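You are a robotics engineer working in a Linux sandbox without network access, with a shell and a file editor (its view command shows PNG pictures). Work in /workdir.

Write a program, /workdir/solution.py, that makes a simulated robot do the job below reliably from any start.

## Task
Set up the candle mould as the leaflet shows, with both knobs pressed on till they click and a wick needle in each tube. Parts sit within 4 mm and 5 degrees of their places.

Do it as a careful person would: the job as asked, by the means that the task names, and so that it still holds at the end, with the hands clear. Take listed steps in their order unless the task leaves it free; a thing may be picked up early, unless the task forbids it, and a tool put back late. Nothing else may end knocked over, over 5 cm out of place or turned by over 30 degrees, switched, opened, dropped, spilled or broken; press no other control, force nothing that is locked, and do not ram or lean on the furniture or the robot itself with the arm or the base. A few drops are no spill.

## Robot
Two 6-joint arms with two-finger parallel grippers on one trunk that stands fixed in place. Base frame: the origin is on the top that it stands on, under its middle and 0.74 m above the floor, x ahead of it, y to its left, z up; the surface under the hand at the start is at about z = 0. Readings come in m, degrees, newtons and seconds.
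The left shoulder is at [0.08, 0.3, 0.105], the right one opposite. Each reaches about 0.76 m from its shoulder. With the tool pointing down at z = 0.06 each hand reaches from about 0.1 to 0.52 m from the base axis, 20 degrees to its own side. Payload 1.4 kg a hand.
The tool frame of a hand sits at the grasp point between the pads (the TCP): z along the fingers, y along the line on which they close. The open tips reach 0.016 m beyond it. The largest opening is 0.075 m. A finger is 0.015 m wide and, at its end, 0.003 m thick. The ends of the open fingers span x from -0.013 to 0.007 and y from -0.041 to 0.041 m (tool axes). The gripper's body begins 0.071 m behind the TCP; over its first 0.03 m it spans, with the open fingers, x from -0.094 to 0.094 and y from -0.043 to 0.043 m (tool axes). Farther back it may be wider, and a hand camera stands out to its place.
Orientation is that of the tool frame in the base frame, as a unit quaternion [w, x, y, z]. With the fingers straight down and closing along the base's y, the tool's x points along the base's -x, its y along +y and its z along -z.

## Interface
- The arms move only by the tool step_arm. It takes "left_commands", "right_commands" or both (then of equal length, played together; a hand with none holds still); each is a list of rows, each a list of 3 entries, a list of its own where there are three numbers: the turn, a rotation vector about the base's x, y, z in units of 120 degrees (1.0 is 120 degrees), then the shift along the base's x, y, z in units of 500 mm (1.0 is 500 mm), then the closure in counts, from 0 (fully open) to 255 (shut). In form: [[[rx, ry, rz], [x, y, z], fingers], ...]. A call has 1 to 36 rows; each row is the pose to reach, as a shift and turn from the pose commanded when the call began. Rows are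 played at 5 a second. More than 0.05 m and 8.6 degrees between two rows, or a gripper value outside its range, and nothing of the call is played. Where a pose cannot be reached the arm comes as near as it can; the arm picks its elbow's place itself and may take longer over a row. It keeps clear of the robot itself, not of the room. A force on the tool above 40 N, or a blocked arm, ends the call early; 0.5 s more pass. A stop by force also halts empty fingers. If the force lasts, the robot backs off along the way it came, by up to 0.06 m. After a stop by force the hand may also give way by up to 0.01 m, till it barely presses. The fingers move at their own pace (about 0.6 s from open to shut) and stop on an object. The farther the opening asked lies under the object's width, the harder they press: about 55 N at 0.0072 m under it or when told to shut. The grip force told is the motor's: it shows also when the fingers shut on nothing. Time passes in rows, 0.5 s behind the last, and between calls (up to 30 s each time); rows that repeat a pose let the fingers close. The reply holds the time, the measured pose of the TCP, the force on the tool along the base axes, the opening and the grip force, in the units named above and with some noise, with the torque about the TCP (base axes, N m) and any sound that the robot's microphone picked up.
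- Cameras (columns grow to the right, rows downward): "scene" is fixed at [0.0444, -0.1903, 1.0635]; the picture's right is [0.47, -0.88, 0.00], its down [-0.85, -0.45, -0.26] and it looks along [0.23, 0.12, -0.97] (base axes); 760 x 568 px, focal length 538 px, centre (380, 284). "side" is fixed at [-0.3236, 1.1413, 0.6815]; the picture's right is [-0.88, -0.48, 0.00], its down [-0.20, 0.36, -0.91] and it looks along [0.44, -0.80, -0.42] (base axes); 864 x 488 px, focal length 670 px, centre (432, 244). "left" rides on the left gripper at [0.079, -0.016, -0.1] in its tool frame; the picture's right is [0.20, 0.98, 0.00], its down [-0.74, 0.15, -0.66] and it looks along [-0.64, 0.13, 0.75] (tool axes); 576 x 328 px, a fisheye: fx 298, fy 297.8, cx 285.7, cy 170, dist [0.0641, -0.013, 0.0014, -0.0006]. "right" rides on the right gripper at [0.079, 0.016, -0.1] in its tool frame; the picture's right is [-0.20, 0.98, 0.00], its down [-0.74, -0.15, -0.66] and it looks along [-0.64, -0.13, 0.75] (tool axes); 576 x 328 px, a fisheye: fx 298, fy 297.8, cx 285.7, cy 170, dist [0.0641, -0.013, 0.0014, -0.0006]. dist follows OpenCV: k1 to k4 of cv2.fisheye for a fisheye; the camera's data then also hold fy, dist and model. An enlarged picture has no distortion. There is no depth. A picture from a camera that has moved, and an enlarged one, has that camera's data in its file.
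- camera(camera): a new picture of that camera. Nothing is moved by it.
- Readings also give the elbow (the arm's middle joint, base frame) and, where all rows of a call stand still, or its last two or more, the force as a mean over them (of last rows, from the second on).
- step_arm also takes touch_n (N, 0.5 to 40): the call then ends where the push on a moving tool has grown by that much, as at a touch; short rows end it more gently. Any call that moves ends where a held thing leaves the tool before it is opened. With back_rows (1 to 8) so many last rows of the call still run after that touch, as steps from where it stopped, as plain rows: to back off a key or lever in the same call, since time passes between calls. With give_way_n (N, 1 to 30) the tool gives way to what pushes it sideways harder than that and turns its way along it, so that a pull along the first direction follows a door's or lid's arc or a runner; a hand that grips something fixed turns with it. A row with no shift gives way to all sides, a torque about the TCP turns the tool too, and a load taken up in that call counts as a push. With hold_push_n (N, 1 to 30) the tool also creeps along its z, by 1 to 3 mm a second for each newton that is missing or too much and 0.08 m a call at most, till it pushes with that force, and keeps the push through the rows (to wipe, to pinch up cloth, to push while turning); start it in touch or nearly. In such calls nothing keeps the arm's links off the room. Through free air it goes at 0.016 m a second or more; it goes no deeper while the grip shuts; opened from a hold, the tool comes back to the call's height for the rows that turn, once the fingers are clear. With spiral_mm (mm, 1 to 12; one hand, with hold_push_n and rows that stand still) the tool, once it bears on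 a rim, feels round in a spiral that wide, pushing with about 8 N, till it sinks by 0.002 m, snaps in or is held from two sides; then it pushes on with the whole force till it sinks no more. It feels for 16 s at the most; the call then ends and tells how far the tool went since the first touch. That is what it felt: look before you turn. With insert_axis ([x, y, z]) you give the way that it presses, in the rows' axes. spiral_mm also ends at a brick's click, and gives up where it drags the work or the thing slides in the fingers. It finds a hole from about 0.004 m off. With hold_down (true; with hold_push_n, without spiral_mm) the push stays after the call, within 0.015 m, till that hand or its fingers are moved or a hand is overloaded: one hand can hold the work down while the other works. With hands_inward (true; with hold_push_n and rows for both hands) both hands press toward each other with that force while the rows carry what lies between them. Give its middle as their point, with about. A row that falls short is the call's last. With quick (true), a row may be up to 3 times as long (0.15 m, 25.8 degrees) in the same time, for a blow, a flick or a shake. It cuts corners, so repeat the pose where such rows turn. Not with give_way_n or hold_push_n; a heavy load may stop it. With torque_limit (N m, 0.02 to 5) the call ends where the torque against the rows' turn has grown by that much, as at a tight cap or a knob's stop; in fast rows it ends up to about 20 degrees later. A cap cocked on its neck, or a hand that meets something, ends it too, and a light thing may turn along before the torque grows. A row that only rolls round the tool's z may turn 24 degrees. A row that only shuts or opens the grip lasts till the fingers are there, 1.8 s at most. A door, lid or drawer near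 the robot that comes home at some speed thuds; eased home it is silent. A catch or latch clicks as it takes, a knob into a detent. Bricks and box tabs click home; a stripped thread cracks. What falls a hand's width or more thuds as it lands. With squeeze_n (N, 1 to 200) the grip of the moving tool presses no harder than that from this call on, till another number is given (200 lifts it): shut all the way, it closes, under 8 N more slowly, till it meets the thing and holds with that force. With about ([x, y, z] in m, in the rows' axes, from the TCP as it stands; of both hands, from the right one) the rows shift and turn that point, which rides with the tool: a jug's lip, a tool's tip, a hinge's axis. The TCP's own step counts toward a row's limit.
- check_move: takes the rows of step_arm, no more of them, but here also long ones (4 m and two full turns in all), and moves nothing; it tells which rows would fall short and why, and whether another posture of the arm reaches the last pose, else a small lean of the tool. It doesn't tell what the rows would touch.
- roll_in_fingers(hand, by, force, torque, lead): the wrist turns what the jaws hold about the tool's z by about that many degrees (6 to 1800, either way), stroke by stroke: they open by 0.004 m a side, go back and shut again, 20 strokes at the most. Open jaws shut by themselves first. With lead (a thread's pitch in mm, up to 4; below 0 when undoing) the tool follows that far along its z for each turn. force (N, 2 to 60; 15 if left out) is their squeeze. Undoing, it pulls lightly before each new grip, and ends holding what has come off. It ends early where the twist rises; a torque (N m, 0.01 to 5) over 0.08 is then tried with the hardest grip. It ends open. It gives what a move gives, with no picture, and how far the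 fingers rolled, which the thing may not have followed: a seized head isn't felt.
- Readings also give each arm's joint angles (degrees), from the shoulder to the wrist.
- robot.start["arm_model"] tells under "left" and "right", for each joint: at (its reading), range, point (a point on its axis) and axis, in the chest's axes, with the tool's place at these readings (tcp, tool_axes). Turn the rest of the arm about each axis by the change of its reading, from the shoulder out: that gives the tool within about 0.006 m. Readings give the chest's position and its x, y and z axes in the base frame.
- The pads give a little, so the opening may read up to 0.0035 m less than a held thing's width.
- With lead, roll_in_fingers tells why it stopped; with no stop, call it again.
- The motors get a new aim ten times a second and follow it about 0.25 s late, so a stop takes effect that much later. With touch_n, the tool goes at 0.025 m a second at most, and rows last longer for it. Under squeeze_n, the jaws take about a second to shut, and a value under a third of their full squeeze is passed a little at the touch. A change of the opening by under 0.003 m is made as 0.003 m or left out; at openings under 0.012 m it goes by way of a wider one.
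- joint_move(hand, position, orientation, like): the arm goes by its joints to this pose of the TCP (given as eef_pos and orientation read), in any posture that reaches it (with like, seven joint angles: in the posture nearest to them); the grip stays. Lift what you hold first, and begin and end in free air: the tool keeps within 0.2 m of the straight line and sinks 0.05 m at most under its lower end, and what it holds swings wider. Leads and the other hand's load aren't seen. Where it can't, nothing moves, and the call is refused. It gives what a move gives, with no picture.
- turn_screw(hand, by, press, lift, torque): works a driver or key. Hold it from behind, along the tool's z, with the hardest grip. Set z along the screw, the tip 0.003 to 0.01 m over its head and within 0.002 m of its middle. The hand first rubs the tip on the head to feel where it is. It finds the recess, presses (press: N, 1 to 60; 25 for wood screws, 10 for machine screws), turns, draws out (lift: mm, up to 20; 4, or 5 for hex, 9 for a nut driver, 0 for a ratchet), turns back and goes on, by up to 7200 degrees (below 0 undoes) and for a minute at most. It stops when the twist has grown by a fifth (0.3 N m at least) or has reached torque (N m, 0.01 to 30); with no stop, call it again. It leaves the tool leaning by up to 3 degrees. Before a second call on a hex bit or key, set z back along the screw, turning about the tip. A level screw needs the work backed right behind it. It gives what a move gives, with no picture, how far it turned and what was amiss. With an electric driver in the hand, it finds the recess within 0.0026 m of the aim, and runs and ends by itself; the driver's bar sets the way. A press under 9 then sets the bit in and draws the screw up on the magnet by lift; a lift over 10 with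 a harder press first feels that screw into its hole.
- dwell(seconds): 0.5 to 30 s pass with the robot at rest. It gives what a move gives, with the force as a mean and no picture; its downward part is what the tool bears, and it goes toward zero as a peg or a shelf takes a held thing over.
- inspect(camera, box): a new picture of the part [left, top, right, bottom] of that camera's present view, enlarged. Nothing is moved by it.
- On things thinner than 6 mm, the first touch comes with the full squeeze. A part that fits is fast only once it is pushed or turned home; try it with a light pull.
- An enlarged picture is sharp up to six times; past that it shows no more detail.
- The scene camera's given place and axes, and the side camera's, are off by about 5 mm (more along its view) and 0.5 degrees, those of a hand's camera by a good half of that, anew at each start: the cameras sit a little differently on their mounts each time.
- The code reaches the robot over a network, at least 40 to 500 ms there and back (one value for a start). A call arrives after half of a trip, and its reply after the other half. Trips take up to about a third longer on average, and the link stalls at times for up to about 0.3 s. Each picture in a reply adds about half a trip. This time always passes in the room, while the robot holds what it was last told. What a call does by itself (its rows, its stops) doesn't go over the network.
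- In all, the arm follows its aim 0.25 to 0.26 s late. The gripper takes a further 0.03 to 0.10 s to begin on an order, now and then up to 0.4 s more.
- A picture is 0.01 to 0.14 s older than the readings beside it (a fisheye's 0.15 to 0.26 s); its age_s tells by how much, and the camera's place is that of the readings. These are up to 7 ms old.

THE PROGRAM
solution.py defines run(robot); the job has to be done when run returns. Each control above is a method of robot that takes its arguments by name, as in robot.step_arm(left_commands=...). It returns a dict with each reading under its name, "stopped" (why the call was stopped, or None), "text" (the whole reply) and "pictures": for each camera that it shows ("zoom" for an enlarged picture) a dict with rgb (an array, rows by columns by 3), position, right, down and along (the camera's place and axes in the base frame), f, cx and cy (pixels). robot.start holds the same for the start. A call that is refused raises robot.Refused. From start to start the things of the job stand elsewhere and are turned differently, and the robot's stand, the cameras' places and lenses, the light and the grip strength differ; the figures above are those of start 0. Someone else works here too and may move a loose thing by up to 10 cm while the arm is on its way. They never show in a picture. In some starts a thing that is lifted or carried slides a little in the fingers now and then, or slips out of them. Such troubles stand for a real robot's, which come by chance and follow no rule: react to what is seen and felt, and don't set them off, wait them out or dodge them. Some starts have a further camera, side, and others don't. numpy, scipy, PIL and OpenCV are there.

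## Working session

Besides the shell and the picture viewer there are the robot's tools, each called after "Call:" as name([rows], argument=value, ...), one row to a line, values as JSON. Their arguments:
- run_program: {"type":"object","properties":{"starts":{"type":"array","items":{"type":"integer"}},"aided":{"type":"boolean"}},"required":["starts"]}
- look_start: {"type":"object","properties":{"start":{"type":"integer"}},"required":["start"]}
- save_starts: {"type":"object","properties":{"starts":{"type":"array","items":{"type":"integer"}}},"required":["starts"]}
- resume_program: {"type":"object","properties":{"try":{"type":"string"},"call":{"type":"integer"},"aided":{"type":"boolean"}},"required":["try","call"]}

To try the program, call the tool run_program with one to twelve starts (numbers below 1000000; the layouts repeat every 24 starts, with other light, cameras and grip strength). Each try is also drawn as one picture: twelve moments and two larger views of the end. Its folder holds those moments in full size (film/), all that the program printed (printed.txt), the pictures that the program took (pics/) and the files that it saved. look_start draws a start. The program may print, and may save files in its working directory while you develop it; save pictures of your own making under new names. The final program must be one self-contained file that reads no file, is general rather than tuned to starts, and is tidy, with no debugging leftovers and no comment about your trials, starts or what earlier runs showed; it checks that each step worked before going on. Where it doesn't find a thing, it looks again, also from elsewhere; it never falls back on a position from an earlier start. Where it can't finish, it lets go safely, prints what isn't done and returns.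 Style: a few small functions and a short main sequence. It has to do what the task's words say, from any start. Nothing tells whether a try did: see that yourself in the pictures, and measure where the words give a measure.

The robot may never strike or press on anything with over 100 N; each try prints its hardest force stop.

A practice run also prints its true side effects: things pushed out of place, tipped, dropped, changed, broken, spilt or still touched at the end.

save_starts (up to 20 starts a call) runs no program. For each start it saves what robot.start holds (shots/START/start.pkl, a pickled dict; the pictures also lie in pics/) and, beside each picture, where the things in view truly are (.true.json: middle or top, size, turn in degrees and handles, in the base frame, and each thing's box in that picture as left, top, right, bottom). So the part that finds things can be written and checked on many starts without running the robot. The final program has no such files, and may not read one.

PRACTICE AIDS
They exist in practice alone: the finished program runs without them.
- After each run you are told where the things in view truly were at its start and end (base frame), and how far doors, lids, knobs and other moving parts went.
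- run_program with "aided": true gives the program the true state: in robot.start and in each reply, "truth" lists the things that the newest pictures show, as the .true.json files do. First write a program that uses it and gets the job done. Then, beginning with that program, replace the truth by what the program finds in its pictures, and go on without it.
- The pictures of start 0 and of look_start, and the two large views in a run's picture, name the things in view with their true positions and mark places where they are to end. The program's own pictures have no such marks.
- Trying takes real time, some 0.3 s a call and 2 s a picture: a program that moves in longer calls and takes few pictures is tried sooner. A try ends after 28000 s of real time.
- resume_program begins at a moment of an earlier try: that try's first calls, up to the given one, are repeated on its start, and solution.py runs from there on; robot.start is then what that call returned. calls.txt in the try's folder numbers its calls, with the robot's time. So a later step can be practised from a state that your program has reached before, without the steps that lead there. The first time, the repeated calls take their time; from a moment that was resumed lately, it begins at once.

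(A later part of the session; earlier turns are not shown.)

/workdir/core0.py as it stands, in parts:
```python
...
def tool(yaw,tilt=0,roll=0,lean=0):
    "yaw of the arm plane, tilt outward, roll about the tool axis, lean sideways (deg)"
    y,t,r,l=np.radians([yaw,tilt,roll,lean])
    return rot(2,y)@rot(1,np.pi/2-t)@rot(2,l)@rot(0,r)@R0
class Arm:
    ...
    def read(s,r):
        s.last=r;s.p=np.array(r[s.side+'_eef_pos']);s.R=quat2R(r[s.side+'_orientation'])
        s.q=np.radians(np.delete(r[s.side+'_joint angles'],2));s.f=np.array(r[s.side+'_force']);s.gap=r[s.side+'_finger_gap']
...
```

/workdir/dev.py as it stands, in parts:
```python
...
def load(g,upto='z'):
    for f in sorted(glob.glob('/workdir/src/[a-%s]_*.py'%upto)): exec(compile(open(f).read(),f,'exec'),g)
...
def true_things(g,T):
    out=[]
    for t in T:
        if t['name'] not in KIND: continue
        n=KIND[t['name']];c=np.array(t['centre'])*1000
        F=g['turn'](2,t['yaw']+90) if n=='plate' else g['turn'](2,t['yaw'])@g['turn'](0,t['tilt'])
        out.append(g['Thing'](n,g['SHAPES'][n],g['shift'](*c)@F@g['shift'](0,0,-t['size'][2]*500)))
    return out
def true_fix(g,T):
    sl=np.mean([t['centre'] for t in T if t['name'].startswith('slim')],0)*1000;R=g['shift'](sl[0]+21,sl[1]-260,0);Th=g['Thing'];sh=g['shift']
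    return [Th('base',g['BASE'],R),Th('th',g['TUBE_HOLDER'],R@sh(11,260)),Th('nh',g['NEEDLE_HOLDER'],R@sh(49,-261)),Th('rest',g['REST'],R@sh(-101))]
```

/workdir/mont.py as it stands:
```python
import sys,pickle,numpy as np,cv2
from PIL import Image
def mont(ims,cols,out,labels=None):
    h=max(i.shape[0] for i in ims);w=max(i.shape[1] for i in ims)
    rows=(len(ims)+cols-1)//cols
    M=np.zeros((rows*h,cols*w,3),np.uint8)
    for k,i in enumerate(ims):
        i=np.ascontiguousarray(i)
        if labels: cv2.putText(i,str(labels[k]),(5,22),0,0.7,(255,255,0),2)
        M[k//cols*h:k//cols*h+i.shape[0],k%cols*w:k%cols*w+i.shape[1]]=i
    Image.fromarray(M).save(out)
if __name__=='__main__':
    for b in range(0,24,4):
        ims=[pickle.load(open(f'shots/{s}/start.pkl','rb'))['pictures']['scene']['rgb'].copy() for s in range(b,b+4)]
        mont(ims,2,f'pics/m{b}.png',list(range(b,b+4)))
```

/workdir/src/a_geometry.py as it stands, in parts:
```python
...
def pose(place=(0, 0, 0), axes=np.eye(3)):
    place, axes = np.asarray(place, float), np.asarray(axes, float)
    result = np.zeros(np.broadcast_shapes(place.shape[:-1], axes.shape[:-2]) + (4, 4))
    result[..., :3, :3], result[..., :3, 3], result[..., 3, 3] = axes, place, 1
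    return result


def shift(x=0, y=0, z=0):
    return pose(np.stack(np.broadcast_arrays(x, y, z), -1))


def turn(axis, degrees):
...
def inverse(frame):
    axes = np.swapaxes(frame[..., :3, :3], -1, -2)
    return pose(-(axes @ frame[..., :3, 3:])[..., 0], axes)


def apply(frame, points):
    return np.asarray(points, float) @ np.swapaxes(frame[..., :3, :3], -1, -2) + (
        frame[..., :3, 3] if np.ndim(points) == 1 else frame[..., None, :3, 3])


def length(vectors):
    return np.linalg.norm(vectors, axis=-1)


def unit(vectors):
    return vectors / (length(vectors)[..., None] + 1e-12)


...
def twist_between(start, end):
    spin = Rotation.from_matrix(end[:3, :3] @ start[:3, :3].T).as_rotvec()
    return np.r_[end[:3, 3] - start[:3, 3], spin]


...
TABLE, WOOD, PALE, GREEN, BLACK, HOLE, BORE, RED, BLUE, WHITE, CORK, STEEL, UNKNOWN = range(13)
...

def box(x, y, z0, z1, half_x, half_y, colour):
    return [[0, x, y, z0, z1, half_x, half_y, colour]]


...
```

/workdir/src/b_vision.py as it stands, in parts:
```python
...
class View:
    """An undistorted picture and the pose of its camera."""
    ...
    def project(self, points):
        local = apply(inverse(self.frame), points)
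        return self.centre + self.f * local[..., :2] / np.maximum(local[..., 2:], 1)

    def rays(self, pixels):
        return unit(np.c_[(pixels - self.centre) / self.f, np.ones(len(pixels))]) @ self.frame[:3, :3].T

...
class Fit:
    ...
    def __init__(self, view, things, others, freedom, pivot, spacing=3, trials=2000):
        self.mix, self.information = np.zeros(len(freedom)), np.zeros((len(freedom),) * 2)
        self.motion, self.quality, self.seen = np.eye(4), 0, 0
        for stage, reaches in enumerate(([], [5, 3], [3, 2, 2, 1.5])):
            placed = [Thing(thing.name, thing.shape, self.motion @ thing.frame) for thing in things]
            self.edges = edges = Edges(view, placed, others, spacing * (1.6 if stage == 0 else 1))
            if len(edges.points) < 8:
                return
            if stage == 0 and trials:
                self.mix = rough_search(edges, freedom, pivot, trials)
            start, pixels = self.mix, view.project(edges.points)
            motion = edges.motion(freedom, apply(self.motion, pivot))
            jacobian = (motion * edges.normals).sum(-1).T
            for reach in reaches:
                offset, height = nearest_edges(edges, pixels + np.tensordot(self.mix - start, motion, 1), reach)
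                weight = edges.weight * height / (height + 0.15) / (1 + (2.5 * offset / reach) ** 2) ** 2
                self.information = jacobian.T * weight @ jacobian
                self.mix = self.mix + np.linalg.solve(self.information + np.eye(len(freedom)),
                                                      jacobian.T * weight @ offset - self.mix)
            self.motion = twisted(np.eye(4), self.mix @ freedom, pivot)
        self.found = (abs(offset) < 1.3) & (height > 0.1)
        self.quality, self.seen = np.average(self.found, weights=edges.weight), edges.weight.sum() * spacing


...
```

View /workdir/pics/a.png

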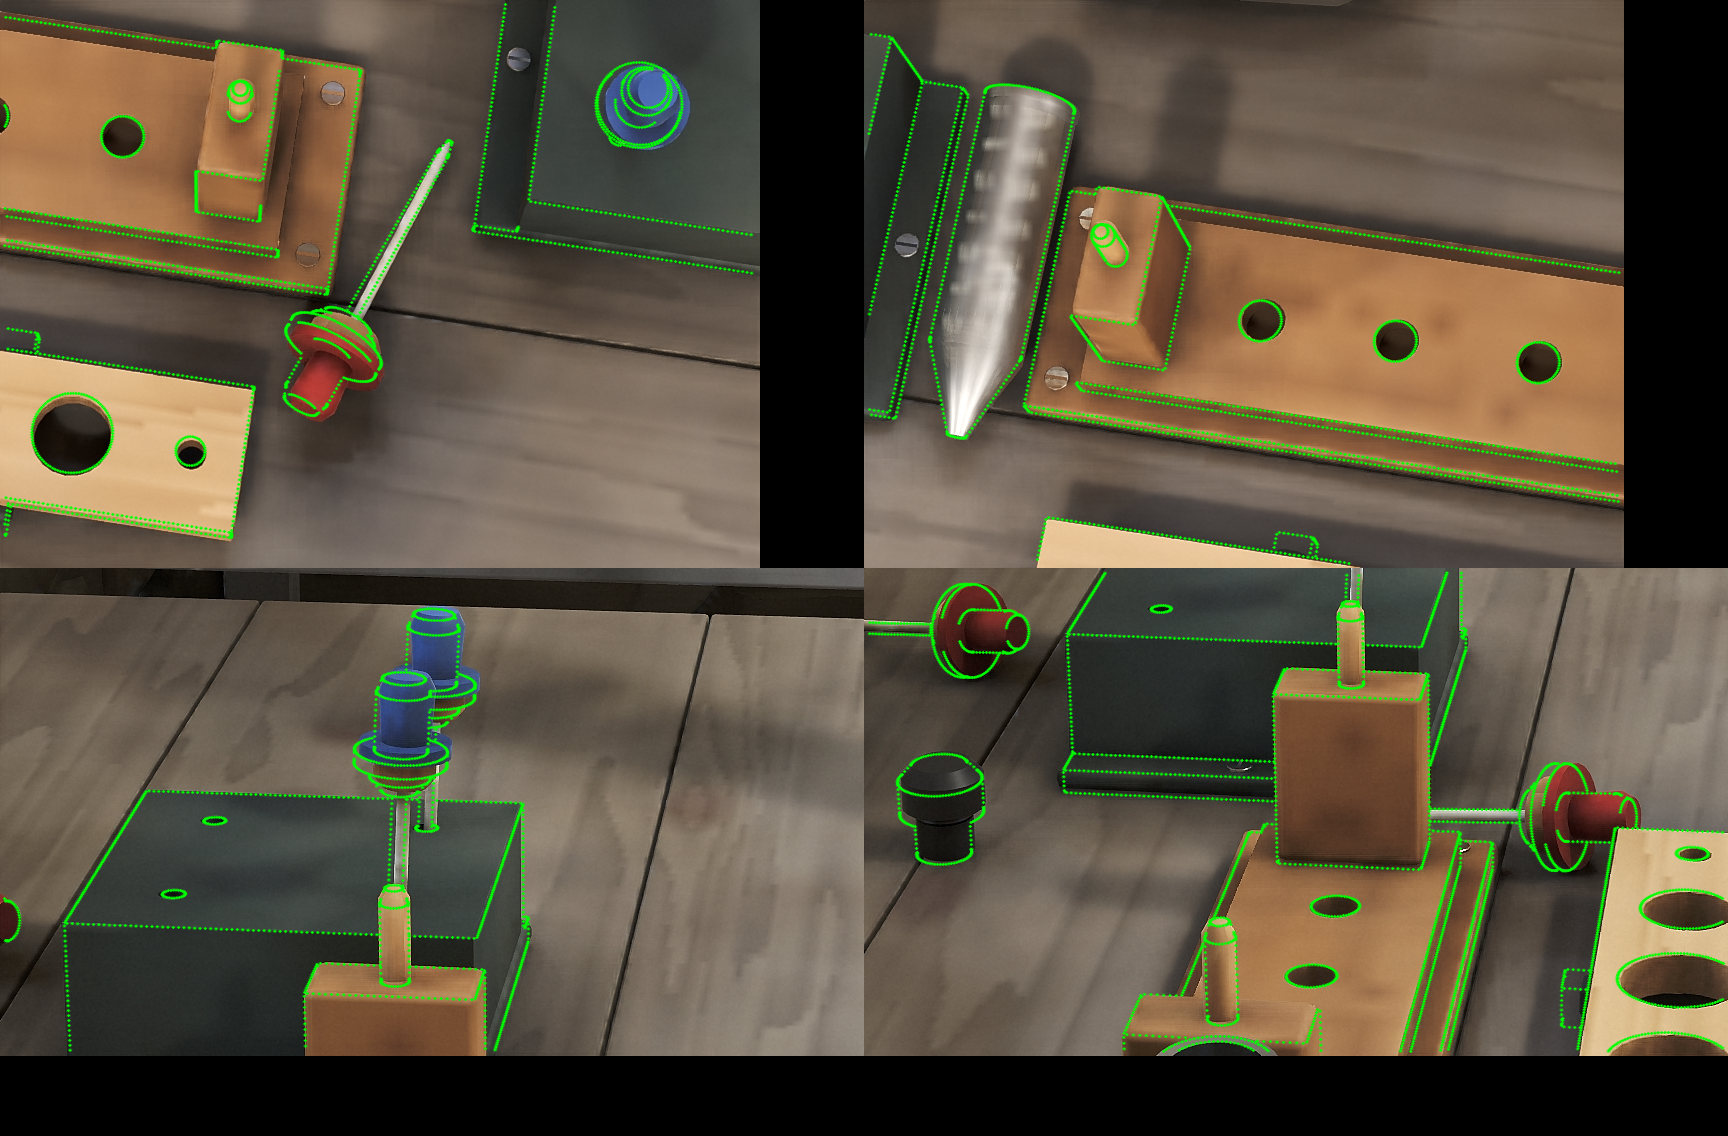

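```bash
cd /workdir; python3 - <<'E'
s=open('src/a_geometry.py').read()
s=s[:s.index('def box(')]+'''def loft(sections, colour, round_=False):
    """Solids that join the given level sections: (z, middle x, middle y, half width in x, half width in y)."""
    return [np.r_[low, high, round_, colour] for low, high in zip(sections, sections[1:]) if high[0] > low[0]]


def box(x, y, z0, z1, half_x, half_y, colour):
    return loft([(z, x, y, half_x, half_y) for z in (z0, z1)], colour)


def lathe(profile, colour, x=0, y=0):
    """Cones round an upright axis, through the given (height, radius) pairs."""
    return loft([(z, x, y, radius, radius) for z, radius in profile], colour, True)


def discs(places, z, radius, colour):
    return [row for x, y in places for row in lathe([(z - 0.2, radius), (z + 0.2, radius)], colour, x, y)]


def tube_shape(radius):
    return (lathe([(0, 3), (30, radius - 0.4), (118, radius - 0.4)], STEEL)
            + discs([(0, 0)], 118, radius - 3, HOLE))


def needle_shape(radius, colour):
    return (lathe([(0, 0.8), (5, 2), (75, 2)], WHITE)
            + lathe([(75, radius - 8), (79, radius - 4.5), (84, radius - 4.5)], CORK)
            + lathe([(84, radius), (88, radius), (88, 7.5), (104, 7.5), (108, 5.5)], colour))


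def finger_shape(gap, colour, sections=FINGER):
    return [row for side in (-1, 1) for row in loft(
        [(z, (back + front) / 2, side * (gap + thick) / 2, (front - back) / 2, thick / 2)
         for z, back, front, thick in sections], colour)]


PEG_Y, THICK_Y, SLIM_Y = 108, 24, 69.5
POST_TOP, PEG_TOP, PLATE_TOP, TUBE_FOOT = 74, 99, 86, 8
HOLDER = box(0, 0, 0, 8, 58, 72, GREEN) + box(0, 0, 8, 50, 58, 58, GREEN)
SHAPES = {
    'base': box(0, 0, 0, 9, 38, 144, WOOD) + box(0, 0, 9, 20, 30, 126, WOOD)
    + discs([(0, y) for y in (-SLIM_Y, -THICK_Y, THICK_Y, SLIM_Y)], 20, 7, HOLE)
    + [row for y in (-PEG_Y, PEG_Y) for row in box(0, y, 20, POST_TOP, 21.5, 10.5, WOOD)
       + lathe([(POST_TOP, 3.6), (PEG_TOP - 4, 3.6), (PEG_TOP, 2.3)], PALE, 0, y)],
    'tube holder': HOLDER + discs([(32, -32), (32, 32)], 50, 17, HOLE) + discs([(-32, -32), (-32, 32)], 50, 13.5, HOLE),
    'needle holder': HOLDER + discs([(x, y) for x in (-32, 32) for y in (-32, 32)], 50, 3.3, HOLE),
    'plate rest': box(0, -46, 0, 12, 33, 6, GREEN) + box(0, 46, 0, 12, 33, 6, GREEN) + box(0, 0, 0, 5, 7, 40, GREEN),
    'leaflet': loft([(0, 0, 0, 96, 210), (265, 0, 0, 1, 210)], WHITE),
    'plate': box(0, 0, 0, 12, 24, 125, PALE) + discs([(0, -PEG_Y), (0, PEG_Y)], 12, 4.7, BORE)
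    + discs([(0, -THICK_Y), (0, THICK_Y)], 12, 16.5, BORE) + discs([(0, -SLIM_Y), (0, SLIM_Y)], 12, 13, BORE),
    'knob': lathe([(0, 8.5), (14, 8.5), (14, 13), (25, 13), (30, 8.7)], BLACK),
    'thick tube': tube_shape(15.5),
    'slim tube': tube_shape(12),
    'red needle': needle_shape(16.5, RED),
    'blue needle': needle_shape(13, BLUE),
}
CORNERS = np.array([[-1, -1], [1, -1], [1, 1], [-1, 1]])


class Thing:
    """A shape at a pose."""

    def __init__(self, name, frame, shape=None):
        self.name, self.frame = name, frame
        self.shape = np.array(SHAPES[name] if shape is None else shape, float)
        self.low, self.high = self.shape[:, :5], self.shape[:, 5:10]
        self.round, self.colour = self.shape[:, 10] > 0, self.shape[:, 11].astype(int)
        self.slope = (self.high - self.low) / (self.high - self.low)[:, :1]
        ends = np.vstack([self.low, self.high])
        self.least = np.r_[(ends[:, 1:3] - ends[:, 3:]).min(0), ends[:, 0].min()]
        self.most = np.r_[(ends[:, 1:3] + ends[:, 3:]).max(0), ends[:, 0].max()]

    def at(self, frame):
        return Thing(self.name, frame, self.shape)

    @property
    def middle(self):
        return apply(self.frame, (self.least + self.most) / 2)

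    @property
    def axis(self):
        return self.frame[:3, 2]

    def distance(self, points, beyond=1e3):
        """Signed distance of the points from the surface; only a lower bound where it is over beyond."""
        local = apply(inverse(self.frame), points)
        result = np.maximum(self.least - local, local - self.most).max(-1)
        near, solid = result < beyond, self.high[:, 0] - self.low[:, 0] > 0.5
        low, high, slope, round_ = self.low[solid], self.high[solid], self.slope[solid], self.round[solid]
        x, y, z = local[near].T[..., None]
        rise = np.clip(z, low[:, 0], high[:, 0]) - low[:, 0]
        mid_x, mid_y, half_x, half_y = (low[:, k] + slope[:, k] * rise for k in range(1, 5))
        dx, dy = abs(x - mid_x), abs(y - mid_y)
        gaps = ((np.where(round_, np.hypot(dx, dy), dx) - half_x) / np.hypot(1, slope[:, 3]),
                np.where(round_, -1e3, dy - half_y), np.maximum(low[:, 0] - z, z - high[:, 0]))
        outside = np.sqrt(sum(np.maximum(gap, 0) ** 2 for gap in gaps))
        result[near] = (outside + np.minimum(np.maximum(np.maximum(*gaps[:2]), gaps[2]), 0)).min(-1)
        return result

    def hit(self, eye, rays):
        """For each ray: the distance to the thing, the colour there and the upward part of the normal."""
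        start, way = apply(inverse(self.frame), eye), rays @ self.frame[:3, :3] + 1e-9
        level = self.low + self.slope * (start[2] - self.low[:, :1])
        offset, ones = start[:2] - level[:, 1:3], np.ones((len(level), 1))
        normals = np.array([sign * ones * Z for sign in (-1, 1)] + [
            sign * np.eye(3)[k] - (sign * self.slope[:, 1 + k] + self.slope[:, 3 + k])[:, None] * Z
            for k in (0, 1) for sign in (-1, 1)])
        room = np.array([start[2] - self.low[:, 0], self.high[:, 0] - start[2]]
                        + [level[:, 3 + k] - sign * offset[:, k] for k in (0, 1) for sign in (-1, 1)])
        rate = way @ normals.transpose(0, 2, 1)
        cuts = room[:, None] / rate
        growth, radius = way[:, 2:] * self.slope[:, 3], level[:, 3]
        qa = (way[:, :2] ** 2).sum(1)[:, None] - growth ** 2 + 1e-12
        qb = way[:, :2] @ offset.T - radius * growth
        root = qb * qb - qa * ((offset ** 2).sum(1) - radius ** 2)
        enter, leave = ((-qb + sign * np.sqrt(np.maximum(root, 0))) / qa for sign in (-1, 1))
        enter = np.where(~self.round | ((qa < 0) & (growth < 0)), -1e9, np.where(root < 0, 1e9, enter))
        leave = np.where(~self.round | ((qa < 0) & (growth > 0)), 1e9, leave)
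        entries = np.r_[np.where(rate < 0, cuts, -1e9), enter[None]]
        near, face = entries.max(0), entries.argmax(0)
        near[(near > np.minimum(np.where(rate > 0, cuts, 1e9).min(0), leave)) | (near < 0)] = 1e6
        rows, first = np.arange(len(rays)), near.argmin(1)
        near, face = near[rows, first], face[rows, first]
        outward = np.c_[unit(offset[first] + way[:, :2] * near[:, None]), -self.slope[first, 3]]
        normal = unit(np.where(face[:, None] == 6, outward, normals[face % 6, first]))
        return near, self.colour[first], normal @ self.frame[2, :3]

    def outline(self, eye, spacing):
        """Points on the thing's edges and silhouettes as seen from the eye, and their tangents."""
        eye, lines, rings = apply(inverse(self.frame), eye), [], set()
        for low, high, slope, round_ in zip(self.low, self.high, self.slope, self.round):
            sides = CORNERS
            if round_:
                rings |= {tuple(high), tuple(low if high[0] - low[0] > 0.5 else high)}
                away = eye[:2] - low[1:3]
                ratio = (low[3] + slope[3] * (eye[2] - low[0])) / (length(away) + 1e-9)
                if abs(ratio) >= 1 or high[0] - low[0] < 2:
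                    continue
                angle = np.arctan2(away[1], away[0]) + np.array([-1, 1]) * np.arccos(ratio)
                sides = np.c_[np.cos(angle), np.sin(angle)]
            foot, top = (np.c_[end[1:3] + sides * end[3:], np.full(len(sides), end[0])] for end in (low, high))
            lines += zip(foot, top)
            if not round_:
                lines += [*zip(foot, np.roll(foot, 1, 0)), *zip(top, np.roll(top, 1, 0))]
        points, tangents = [], []
        for start, end in lines:
            count = max(int(length(end - start) / spacing), 1)
            points.append(start + np.outer((np.arange(count) + 0.5) / count, end - start))
            tangents.append(np.tile(unit(end - start), (count, 1)))
        for z, x, y, radius, _ in sorted(rings):
            angle = np.linspace(0, 2 * np.pi, int(8 * radius / spacing) + 6, endpoint=False)
            points.append(np.c_[x + radius * np.cos(angle), y + radius * np.sin(angle), z + 0 * angle])
            tangents.append(np.c_[-np.sin(angle), np.cos(angle), 0 * angle])
        return apply(self.frame, np.vstack(points)), np.vstack(tangents) @ self.frame[:3, :3].T

    def balls(self):
        """Middles and radii of balls that roughly fill the shape, in its own axes."""
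        balls = []
        for low, high in zip(self.low, self.high):
            if high[0] - low[0] > 0.5:
                radius = min(low[3] + high[3], low[4] + high[4], max(high[0] - low[0], 6)) / 2
                count = int(np.ceil((high[0] - low[0]) / max(1.5 * radius, 5)))
                for z, x, y, half_x, half_y in low + np.outer((np.arange(count) + 0.5) / count, high - low):
                    size = min(half_x, half_y, radius * 1.3)
                    across = [np.linspace(size - half, half - size, int(np.ceil((half - size) / max(size, 3))) + 1)
                              for half in (half_x, half_y)]
                    spots = np.array([(dx, dy) for dx in across[0] for dy in across[1]])
                    if high[3] == high[4]:
                        spots *= np.minimum((half_x - size) / (length(spots) + 1e-9), 1)[:, None]
                    balls += [(x + dx, y + dy, z, size) for dx, dy in spots]
        return np.array(balls)


def cast(things, eye, rays):
    """Distance, colour, shade and index of the first thing on each ray; the table's index is -1."""
    near = np.where(rays[:, 2] < -1e-5, -eye[2] / np.minimum(rays[:, 2], -1e-5), 1e5)
    colour, upward, which = np.full(len(rays), TABLE), np.ones(len(rays)), np.full(len(rays), -1)
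    for index, thing in enumerate(things):
        rows = np.flatnonzero(length(np.cross(rays, thing.middle - eye)) < length(thing.most - thing.least) / 2)
        if len(rows):
            distance, own, normal = thing.hit(eye, rays[rows])
            first = distance < np.minimum(near[rows], 1e5)
            rows = rows[first]
            near[rows], colour[rows], upward[rows], which[rows] = distance[first], own[first], normal[first], index
    return near, colour, 0.72 + 0.28 * upward, which
'''
s=s.replace('''def loft(''','''# a finger in the tool's axes, as (z, least x, most x, thickness)
FINGER = [(-72, -96, 10, 27), (-58, -92, 10, 24), (-45, -62, 9, 16), (-28, -42, 8, 10), (-8, -25, 7, 6), (16, -6, 5, 3)]


def loft(''',1)
open('src/a_geometry.py','w').write(s)
s=open('src/b_vision.py').read()
s=s.replace("Thing(thing.name, thing.shape, self.motion @ thing.frame)","thing.at(self.motion @ thing.frame)")
open('src/b_vision.py','w').write(s)
s=open('dev.py').read()
s=s.replace("g['Thing'](n,g['SHAPES'][n],g['shift']","g['Thing'](n,g['shift']")
s=s[:s.index("    return [Th('base'")]+"    return [Th('base',R),Th('tube holder',R@sh(11,260)),Th('needle holder',R@sh(49,-261)),Th('plate rest',R@sh(-101))]\n"
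open('dev.py','w').write(s)
E
cat > src/c_kinematics.py <<'E'


# ---------------------------------------------------------------- the arms' build

SIDES = {'left': -1, 'right': 1}
JOINT_RANGE = np.array([[-148, -88, 2, -88, 2, -118], [173, 118, 175, 88, 178, 118]])
JOINT_AXES, JOINT_ZERO = (2, 1, 1, 1, 2, 0), np.array([0, 0, 90, 0, 90, 0])
LINKS = np.array([[20, 0, 0], [0, 0, 264], [245, 0, 60], [74, 0, 0], [0, 0, 0], [166.3, 0, -44]])
CARRY, PARK = np.array([0, 0, 85, 55, 90, 0]), np.array([-88, -5, 85, 60, 90, 0])


def shoulder(side):
    return np.array([60, -300 * side, 105])


def joint_signs(side):
    return np.array([side, 1, 1, 1, -side, side])


def links(side, joints):
    """The poses of the six links, each at its joint, and last the pose of the tool."""
    angles = (joints - JOINT_ZERO) * joint_signs(side)
    frame, frames = pose(shoulder(side)), []
    for k, axis in enumerate(JOINT_AXES):
        frames.append(frame @ turn(axis, angles[..., k]))
        frame = frames[-1] @ pose(LINKS[k])
    return frames + [frame @ turn(1, 90)]


def joints_for(side, tool):
    """The joint angles that give the tool's pose, and how many degrees they keep from their ends."""
    last = tool @ turn(1, -90)
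    wrist = apply(last, -LINKS[5]) - shoulder(side)
    yaw = np.degrees(np.arctan2(wrist[..., 1], wrist[..., 0]))
    axes = turn(2, -yaw) @ last
    pitch = (np.arctan2(-axes[..., 2, 0], axes[..., 0, 0]) + 2) % (2 * np.pi) - 2
    sway, roll = np.arcsin(np.clip(axes[..., 1, 0], -1, 1)), np.arctan2(-axes[..., 1, 2], axes[..., 1, 1])
    out = length(wrist[..., :2]) - LINKS[0, 0] - LINKS[3, 0] * np.cos(pitch)
    up = wrist[..., 2] + LINKS[3, 0] * np.sin(pitch)
    upper, fore = length(LINKS[1:3])
    bend = np.arccos(np.clip((out ** 2 + up ** 2 - upper ** 2 - fore ** 2) / (2 * upper * fore), -1, 1))
    lean = np.arctan2(out, up) - np.arctan2(fore * np.sin(bend), upper + fore * np.cos(bend))
    elbow = bend - np.arctan2(LINKS[2, 0], LINKS[2, 2])
    joints = np.degrees(np.stack([np.radians(yaw), lean, elbow, pitch - lean - elbow, sway, roll], -1))
    joints = joints * joint_signs(side) + JOINT_ZERO
    return joints, np.minimum(joint_margin(joints), np.degrees(bend) - 20)


def joint_margin(joints):
    return (np.minimum(joints - JOINT_RANGE[0], JOINT_RANGE[1] - joints) - [0, 0, 0, 0, 12, 0]).min(-1)


def hand_shape(side):
    """The gripper behind the fingers, with its camera, in the tool's axes."""
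    return (box(-32, 0, -96, -72, 52, 50, UNKNOWN) + box(-80, 0, -122, -96, 15, 17, UNKNOWN)
            + lathe([(-166, 31), (-96, 31)], UNKNOWN, -44, 0))


def hand_balls(side, gap):
    camera = [(x, 16 * side * (x + 15) / 100, -126 + (x + 15) / 8, 7) for x in range(-5, 70, 12)]
    body = [(x, y, -84, 15) for x in (-68, -42, -16, 8) for y in (-37, -12, 12, 37)]
    wrist = [(-44, 0, z, 32) for z in (-110, -135)] + [(-80, 0, -108, 19), (88, 16 * side, -113, 21)]
    return np.vstack([Thing('fingers', np.eye(4), finger_shape(gap, UNKNOWN)).balls(), camera, body, wrist])


LINK_BALLS = [(1, np.array([(0, 0, z, 46) for z in (60, 120, 180, 264)])),
              (2, np.array([(x, 0, 60, 42) for x in (20, 75, 130, 185, 245)])),
              (3, np.array([(20, 0, 10, 42), (74, 0, 25, 38), (74, 0, -15, 34), (30, 0, 45, 30)]))]


def stand_things():
    """The robot's fixed parts: the camera pole and the feet of the arms."""
    pole = lathe([(0, 50), (90, 50), (90, 32), (1200, 32)], UNKNOWN)
    feet = [row for y in (-300, 300) for row in box(60, y, 0, 6, 38, 102, UNKNOWN)
            + lathe([(6, 52), (135, 52)], UNKNOWN, 62, y)]
    return [Thing('pole', np.eye(4), pole), Thing('feet', np.eye(4), feet)]


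def arm_things(side, joints, gap):
    """An arm as things that hide what is behind them and are in the way."""
    frames = links(side, joints)
    upright = turn(1, 90)
    return [Thing('arm', frames[1], box(0, 0, -35, 300, 42, 50, UNKNOWN)),
            Thing('arm', frames[2], box(125, 0, 0, 95, 155, 44, UNKNOWN)),
            Thing('arm', frames[3] @ upright, box(-12, 0, -35, 110, 55, 42, UNKNOWN)),
            Thing('arm', frames[6], hand_shape(side) + finger_shape(gap, UNKNOWN)
                  + box(45, 12 * side, -135, -95, 62, 20, UNKNOWN))]


def clearance(things, frames, balls, beyond=30, table=True):
    """For each frame, the least distance of its balls from the things and the table."""
    points = apply(frames, balls[:, :3])
    least = (points[..., 2] - balls[:, 3]).min(-1) if table else np.full(points.shape[:-2], 1e3)
    for thing in things:
        least = np.minimum(least, (thing.distance(points, beyond + balls[:, 3].max()) - balls[:, 3]).min(-1))
    return least
E
cat > t2.py <<'E'
from dev import *;load(globals())
d=pickle.load(open('shots/23/start.pkl','rb'))
for h,s in SIDES.items():
    q=np.delete(d[h+'_joint angles'],2);F=links(s,q)[6];print(F[:3,3],d[h+'_eef_pos'],joints_for(s,F),q)
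print(len(hand_balls(1,40)),{k:len(Thing(k,np.eye(4)).balls()) for k in ('plate','knob','thick tube','red needle')})
log=pickle.load(open(sorted(glob.glob('runs/*/exp2.pkl'))[-1],'rb'))
S=[l for l in log if l[0]=='scene'];ims=[]
for i in (0,2):
    l=S[i];v=View(l[1]);im=v.rgb.copy();F=links(-1,np.degrees(l[4]));
    for k,b in LINK_BALLS+[(6,hand_balls(-1,75))]:
        P=apply(F[k],b[:,:3])
        for p,r,dd in zip(v.project(P),b[:,3],length(P-v.eye)): cv2.circle(im,tuple(p.astype(int).tolist()),int(r*v.f/dd),(0,255,0),1)
    ims.append(im)
for s in (23,10):
    d=pickle.load(open(f'shots/{s}/start.pkl','rb'));v=View(d['pictures']['scene']);im=v.rgb.copy()
    W=stand_things()
    for h,sd in SIDES.items(): W+=arm_things(sd,np.delete(d[h+'_joint angles'],2),75)
    if s==10: W.append(Thing('leaflet',shift(622,124)@turn(2,-14)))
    g=np.mgrid[:568,:760][::-1].reshape(2,-1).T[::7];t=time.time();w=cast(W,v.eye,v.rays(g))[3];print(time.time()-t)
    im[g[w>=0,1],g[w>=0,0]]=(0,255,0);ims.append(im)
mont(ims,2,'pics/a.png')
E
python3 t2.py
```

```text
[138.28 546.76 120.  ] [0.1383, 0.5466, 0.1199] (array([-63.3,   0.4, 105.4,  73.8,  90.6, -63. ]), np.float64(14.199999999999989)) [-63.3   0.4 105.4  73.8  90.6 -63. ]
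[ 393.86 -296.86  125.66] [0.3938, -0.2968, 0.1255] (array([ 0.4, 25.6, 73.3, 82.9, 89.8,  0.3]), np.float64(5.100000000000023)) [ 0.4 25.6 73.3 82.9 89.8  0.3]
231 {'plate': 136, 'knob': 19, 'thick tube': 10, 'red needle': 71}
0.08997440338134766
0.08088493347167969
```

View /workdir/pics/a.png

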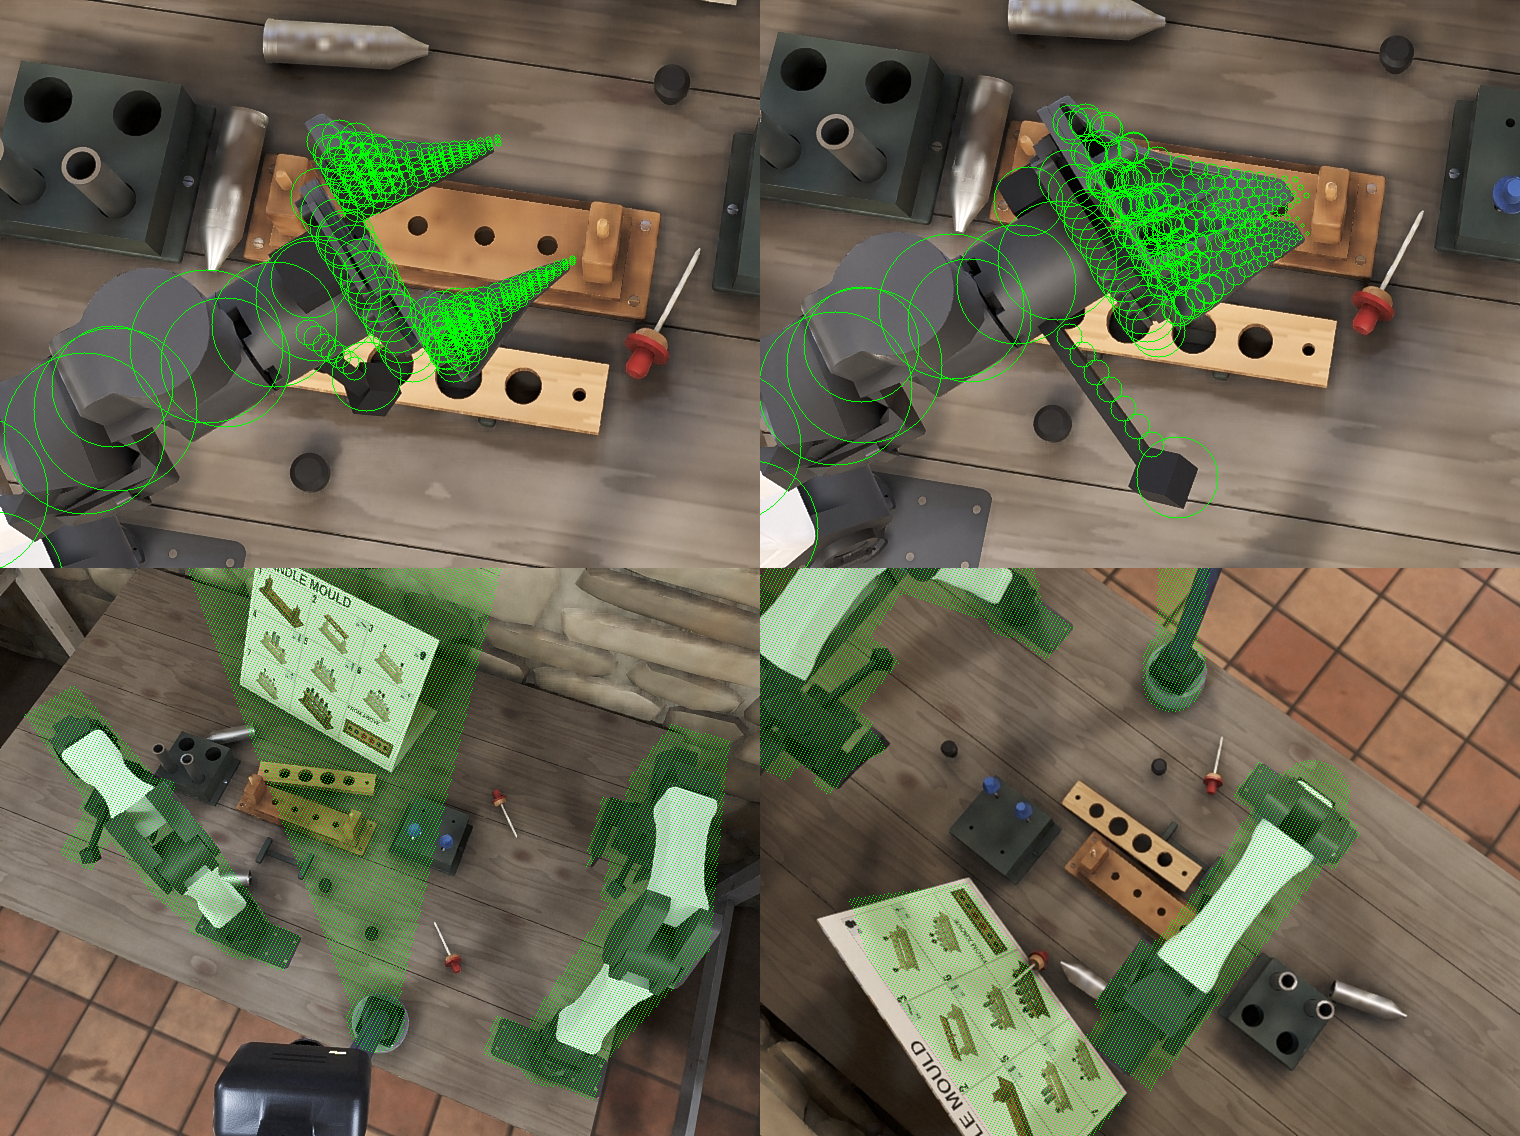

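```bash
cd /workdir; python3 - <<'E'
s=open('src/c_kinematics.py').read()
s=s.replace("pole = lathe([(0, 50), (90, 50), (90, 32), (1200, 32)], UNKNOWN)","pole = lathe([(0, 52), (100, 52)], UNKNOWN) + loft([(100, 0, 0, 28, 28), (600, -100, 0, 28, 28)], UNKNOWN)")
s=s.replace("for z in (60, 120, 180, 264)","for z in (130, 195, 264)")
s+='''

def arm_clearance(side, joints, things, balls, beyond=30):
    """For each posture, the least distance of the arm and the tool's balls from the things and the upper arm."""
    frames = links(side, joints)
    own = apply(inverse(frames[1]) @ frames[6], balls[:, :3])
    least = (length(own - np.clip(own[..., 2:], 0, LINKS[1, 2]) * Z) - balls[:, 3] - 40).min(-1)
    for link, spots in LINK_BALLS + [(6, balls)]:
        least = np.minimum(least, clearance(things, frames[link], spots, beyond))
    return least


def steps_between(side, start, end, most=30):
    """Postures from one to the other, such that the tool goes at most so many mm and 7 degrees a step."""
    tool = links(side, np.linspace(start, end, 13))[6]
    spin = Rotation.from_matrix(tool[1:, :3, :3] @ tool[:-1, :3, :3].transpose(0, 2, 1)).magnitude()
    pace = max(length(np.diff(tool[:, :3, 3], axis=0)).max() / most, np.degrees(spin.max()) / 7)
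    return np.linspace(start, end, int(12 * pace) + 2)[1:]


def route(side, start, goal, things, balls, room=25):
    """Postures that lead from start to goal and keep clear of the things, or None."""
    random = np.random.default_rng(0)
    ends = arm_clearance(side, np.array([start, goal]), things, balls)
    known = {}

    def free(one, other):
        key = (*one, *other)
        if key not in known:
            path = steps_between(side, one, other, 20)
            tool = links(side, np.vstack([path, start, goal]))[6][:, :3, 3]
            needed = np.minimum(room, (ends - 2 + 0.15 * length(tool[:-2, None] - tool[-2:])).min(1))
            known[key] = (arm_clearance(side, path, things, balls) >= needed).all()
        return known[key]

    def raised(joints):
        share = random.uniform(0, 1, (40, 1)) * [0, 1, 1, 1, 0, 0]
        tries = joints + share * (CARRY - joints) + random.normal(size=(40, 6)) * [8, 12, 14, 12, 6, 6]
        return [joints] + list(tries[(joint_margin(tries) > 3) & (tries[:, 2] > 40)])

    options = [[start, one, other, goal] for one in raised(start) for other in raised(goal)]
    for corners in sorted(options, key=lambda way: length(np.diff(way, axis=0) * [1, 1, 1, 0.6, 0.5, 0.3]).sum()):
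        legs = [(one, other) for one, other in zip(corners, corners[1:]) if (one != other).any()]
        if all(free(*leg) for leg in legs[:1] + legs[:0:-1]):
            return np.vstack([start] + [steps_between(side, *leg) for leg in legs])
    return None
'''
open('src/c_kinematics.py','w').write(s)
E
cat > exp3.py <<'E'

import pickle
KIND={'rack plate':'plate','black knob':'knob','thick mould tube':'thick tube','slim mould tube':'slim tube','red wick needle':'red needle','blue wick needle':'blue needle'}
def world_of(T):
    sl=np.mean([t['centre'] for t in T if t['name'].startswith('slim')],0)*1000;R=shift(sl[0]+21,sl[1]-260,0)
    out=[Thing('base',R),Thing('tube holder',R@shift(11,260)),Thing('needle holder',R@shift(49,-261)),Thing('plate rest',R@shift(-101))]
    for t in T:
        c=np.array(t['centre'])*1000
        if t['name'] not in KIND: out.append(Thing('leaflet',shift(c[0],c[1])@turn(2,t['yaw']+90)));continue
        n=KIND[t['name']]
        F=turn(2,t['yaw']+90) if n=='plate' else turn(2,t['yaw'])@turn(0,t['tilt'])
        out.append(Thing(n,shift(*c)@F@shift(0,0,-t['size'][2]*500)))
    return out
class A:
    def __init__(s,robot,h):
        s.r=robot;s.h=h;s.side=SIDES[h];s.read(robot.start);s.aim=links(s.side,s.q)[6];s.grip=0
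    def read(s,r):
        s.q=np.delete(r[s.h+'_joint angles'],2).astype(float);o=r[s.h+'_orientation'];s.gap=r[s.h+'_finger_gap']*1000
        s.F=pose(np.array(r[s.h+'_eef_pos'])*1000,Rotation.from_quat(o[1:]+o[:1]).as_matrix())
    def play(s,P):
        for k in range(0,len(P),36):
            ch=P[k:k+36];tw=[twist_between(s.aim,p) for p in ch]
            r=s.r.step_arm(**{s.h+'_commands':[[list(t[3:]/np.radians(120)),list(t[:3]/500),s.grip] for t in tw]});s.read(r);s.aim=ch[-1]
            if r['stopped'] or 'reach' in r['text']: print('!!',r['stopped'],[l for l in r['text'].split('\n') if 'reach' in l])
    def go(s,q,W):
        path=route(s.side,joints_for(s.side,s.aim)[0],q,W,hand_balls(s.side,75),35)
        if path is None: return False
        s.play(list(links(s.side,np.vstack([path,q,q,q]))[6]));return True
def run(robot):
    T=robot.start['truth'];W=world_of(T)+stand_things();log=[]
    AA={h:A(robot,h) for h in SIDES}
    for a in AA.values(): a.play([shift(0,0,20)@a.aim]);a.go(PARK,W)
    for cam in ('scene',):
        v=View(robot.camera(camera=cam)['pictures'][cam]);log.append(('scene',robot.camera(camera=cam)['pictures'][cam]))
    rng=np.random.default_rng(int(T[0]['centre'][0]*1000))
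    for h,a in AA.items():
        Q=rng.uniform([-75,-35,35,-50,20,-112],[75,75,150,83,160,112],(60000,6));F=links(a.side,Q)[6]
        cam=apply(F,[79,16*a.side,-100]);ax=F[:,:3,:3]@unit(np.array([-0.35,-0.1*a.side,0.9]))
        d=W[0].middle-cam;ok=(length(d)>150)&(length(d)<340)&((unit(d)*ax).sum(1)>0.86)&(F[:,2,3]>50)&(F[:,2,2]<-0.3)
        Q=Q[ok][:600];Q=Q[arm_clearance(a.side,Q,W,hand_balls(a.side,75),50)>45];n=0;print(h,len(Q))
        for q in Q:
            if not a.go(q,W): continue
            for rep in range(3 if n%6==0 else 1):
                if rep: a.go(q+(-1)**rep*np.array([3,1,1,2,4,4]),W);a.go(q,W)
                a.read(robot.dwell(seconds=0.5))
                log.append((h,robot.inspect(camera=h,box=[75,0,500,270])['pictures']['zoom'],a.q,a.F,a.gap,q))
            n+=1
            if n==22: break
        a.go(PARK,W)
    pickle.dump((T,log),open('exp3.pkl','wb'))
E
cat src/[a-c]_*.py exp3.py > solution.py
```

```text
(no output)
```

Call:
run_program(starts=[3,20,15], aided=true)

```text
start 3: the program ran to its end; ended at 435 s after 208 calls; force stops 0; side effects: none; picture: runs/007_start3/film.png
truly, at the start (base frame, m): rack plate middle [0.228, 0.1, 0.018], turned -90.0 degrees; slim mould tube middle [0.308, 0.392, 0.067], turned -90.0 degrees; blue wick needle middle [0.346, -0.13, 0.062], turned -90.0 degrees; slim mould tube middle [0.308, 0.328, 0.067], turned -90.0 degrees; blue wick needle middle [0.346, -0.194, 0.062], turned -90.0 degrees; thick mould tube middle [0.335, 0.262, 0.016], turned 90.0 degrees; red wick needle middle [0.299, -0.059, 0.011], turned -110.0 degrees; thick mould tube middle [0.458, 0.2, 0.016], turned -175.0 degrees; red wick needle middle [0.52, -0.204, 0.011], turned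 -116.0 degrees; black knob middle [0.147, 0.164, 0.015], turned 153.0 degrees; black knob middle [0.463, -0.038, 0.015], turned 3.0 degrees; candle mould leaflet middle [0.633, 0.134, 0.133], turned -90.0 degrees
truly, at the end (base frame, m): rack plate middle [0.228, 0.1, 0.018], turned -90.0 degrees; slim mould tube middle [0.308, 0.392, 0.067], turned -90.0 degrees; blue wick needle middle [0.346, -0.13, 0.062], turned -90.0 degrees; slim mould tube middle [0.308, 0.328, 0.067], turned -90.0 degrees; blue wick needle middle [0.346, -0.194, 0.062], turned -90.0 degrees; thick mould tube middle [0.335, 0.262, 0.016], turned 90.0 degrees; red wick needle middle [0.299, -0.059, 0.011], turned -110.0 degrees; thick mould tube middle [0.458, 0.2, 0.016], turned -175.0 degrees; red wick needle middle [0.52, -0.204, 0.011], turned -116.0 degrees; black knob middle [0.147, 0.164, 0.015], turned 153.0 degrees; black knob middle [0.463, -0.038, 0.015], turned 3.0 degrees
left 175
right 175

start 20: the program ran to its end; ended at 378 s after 206 calls; force stops 0; side effects: none; picture: runs/007_start20/film.png
truly, at the start (base frame, m): rack plate middle [0.435, 0.062, 0.006], turned 92.0 degrees; slim mould tube middle [0.308, 0.392, 0.067], turned -90.0 degrees; blue wick needle middle [0.346, -0.13, 0.062], turned -90.0 degrees; slim mould tube middle [0.308, 0.328, 0.067], turned -90.0 degrees; blue wick needle middle [0.346, -0.194, 0.062], turned -90.0 degrees; thick mould tube middle [0.438, 0.342, 0.016], turned 175.0 degrees; red wick needle middle [0.168, 0.091, 0.011], turned -6.0 degrees; thick mould tube middle [0.218, 0.232, 0.016], turned -12.0 degrees; red wick needle middle [0.236, -0.291, 0.011], turned 174.0 degrees; black knob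 middle [0.247, -0.157, 0.015], turned 3.0 degrees; black knob middle [0.523, -0.091, 0.015], turned -160.0 degrees; candle mould leaflet middle [0.625, 0.183, 0.133], turned -83.0 degrees
truly, at the end (base frame, m): rack plate middle [0.435, 0.062, 0.006], turned 92.0 degrees; slim mould tube middle [0.308, 0.392, 0.067], turned -90.0 degrees; blue wick needle middle [0.346, -0.13, 0.062], turned -90.0 degrees; slim mould tube middle [0.308, 0.328, 0.067], turned -90.0 degrees; blue wick needle middle [0.346, -0.194, 0.062], turned -90.0 degrees; thick mould tube middle [0.438, 0.342, 0.016], turned 175.0 degrees; red wick needle middle [0.168, 0.091, 0.011], turned -6.0 degrees; thick mould tube middle [0.218, 0.232, 0.016], turned -12.0 degrees; red wick needle middle [0.236, -0.291, 0.011], turned 174.0 degrees; black knob middle [0.247, -0.157, 0.015], turned 3.0 degrees; black knob middle [0.523, -0.091, 0.015], turned -160.0 degrees
left 191
right 187

start 15: the program ran to its end; ended at 420 s after 204 calls; force stops 0; side effects: none; picture: runs/007_start15/film.png
truly, at the start (base frame, m): rack plate middle [0.152, 0.23, 0.006], turned 93.0 degrees; slim mould tube middle [0.308, 0.342, 0.067], turned -90.0 degrees; blue wick needle middle [0.346, -0.18, 0.062], turned -90.0 degrees; slim mould tube middle [0.308, 0.278, 0.067], turned -90.0 degrees; blue wick needle middle [0.346, -0.244, 0.062], turned -90.0 degrees; thick mould tube middle [0.454, 0.436, 0.016], turned -140.0 degrees; red wick needle middle [0.598, -0.274, 0.011], turned -96.0 degrees; thick mould tube middle [0.31, 0.41, 0.016], turned -102.0 degrees; red wick needle middle [0.228, -0.268, 0.011], turned 24.0 degrees; black knob middle [0.475, -0.281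, 0.015], turned -71.0 degrees; black knob middle [0.229, -0.119, 0.015], turned 140.0 degrees; candle mould leaflet middle [0.613, 0.081, 0.133], turned -102.0 degrees
truly, at the end (base frame, m): rack plate middle [0.152, 0.23, 0.006], turned 93.0 degrees; slim mould tube middle [0.308, 0.342, 0.067], turned -90.0 degrees; blue wick needle middle [0.346, -0.18, 0.062], turned -90.0 degrees; slim mould tube middle [0.308, 0.278, 0.067], turned -90.0 degrees; blue wick needle middle [0.346, -0.244, 0.062], turned -90.0 degrees; thick mould tube middle [0.454, 0.436, 0.016], turned -140.0 degrees; red wick needle middle [0.598, -0.274, 0.011], turned -96.0 degrees; thick mould tube middle [0.31, 0.41, 0.016], turned -102.0 degrees; red wick needle middle [0.228, -0.268, 0.011], turned 24.0 degrees; black knob middle [0.475, -0.281, 0.015], turned -71.0 degrees; black knob middle [0.229, -0.119, 0.015], turned 140.0 degrees
left 193
right 209
```

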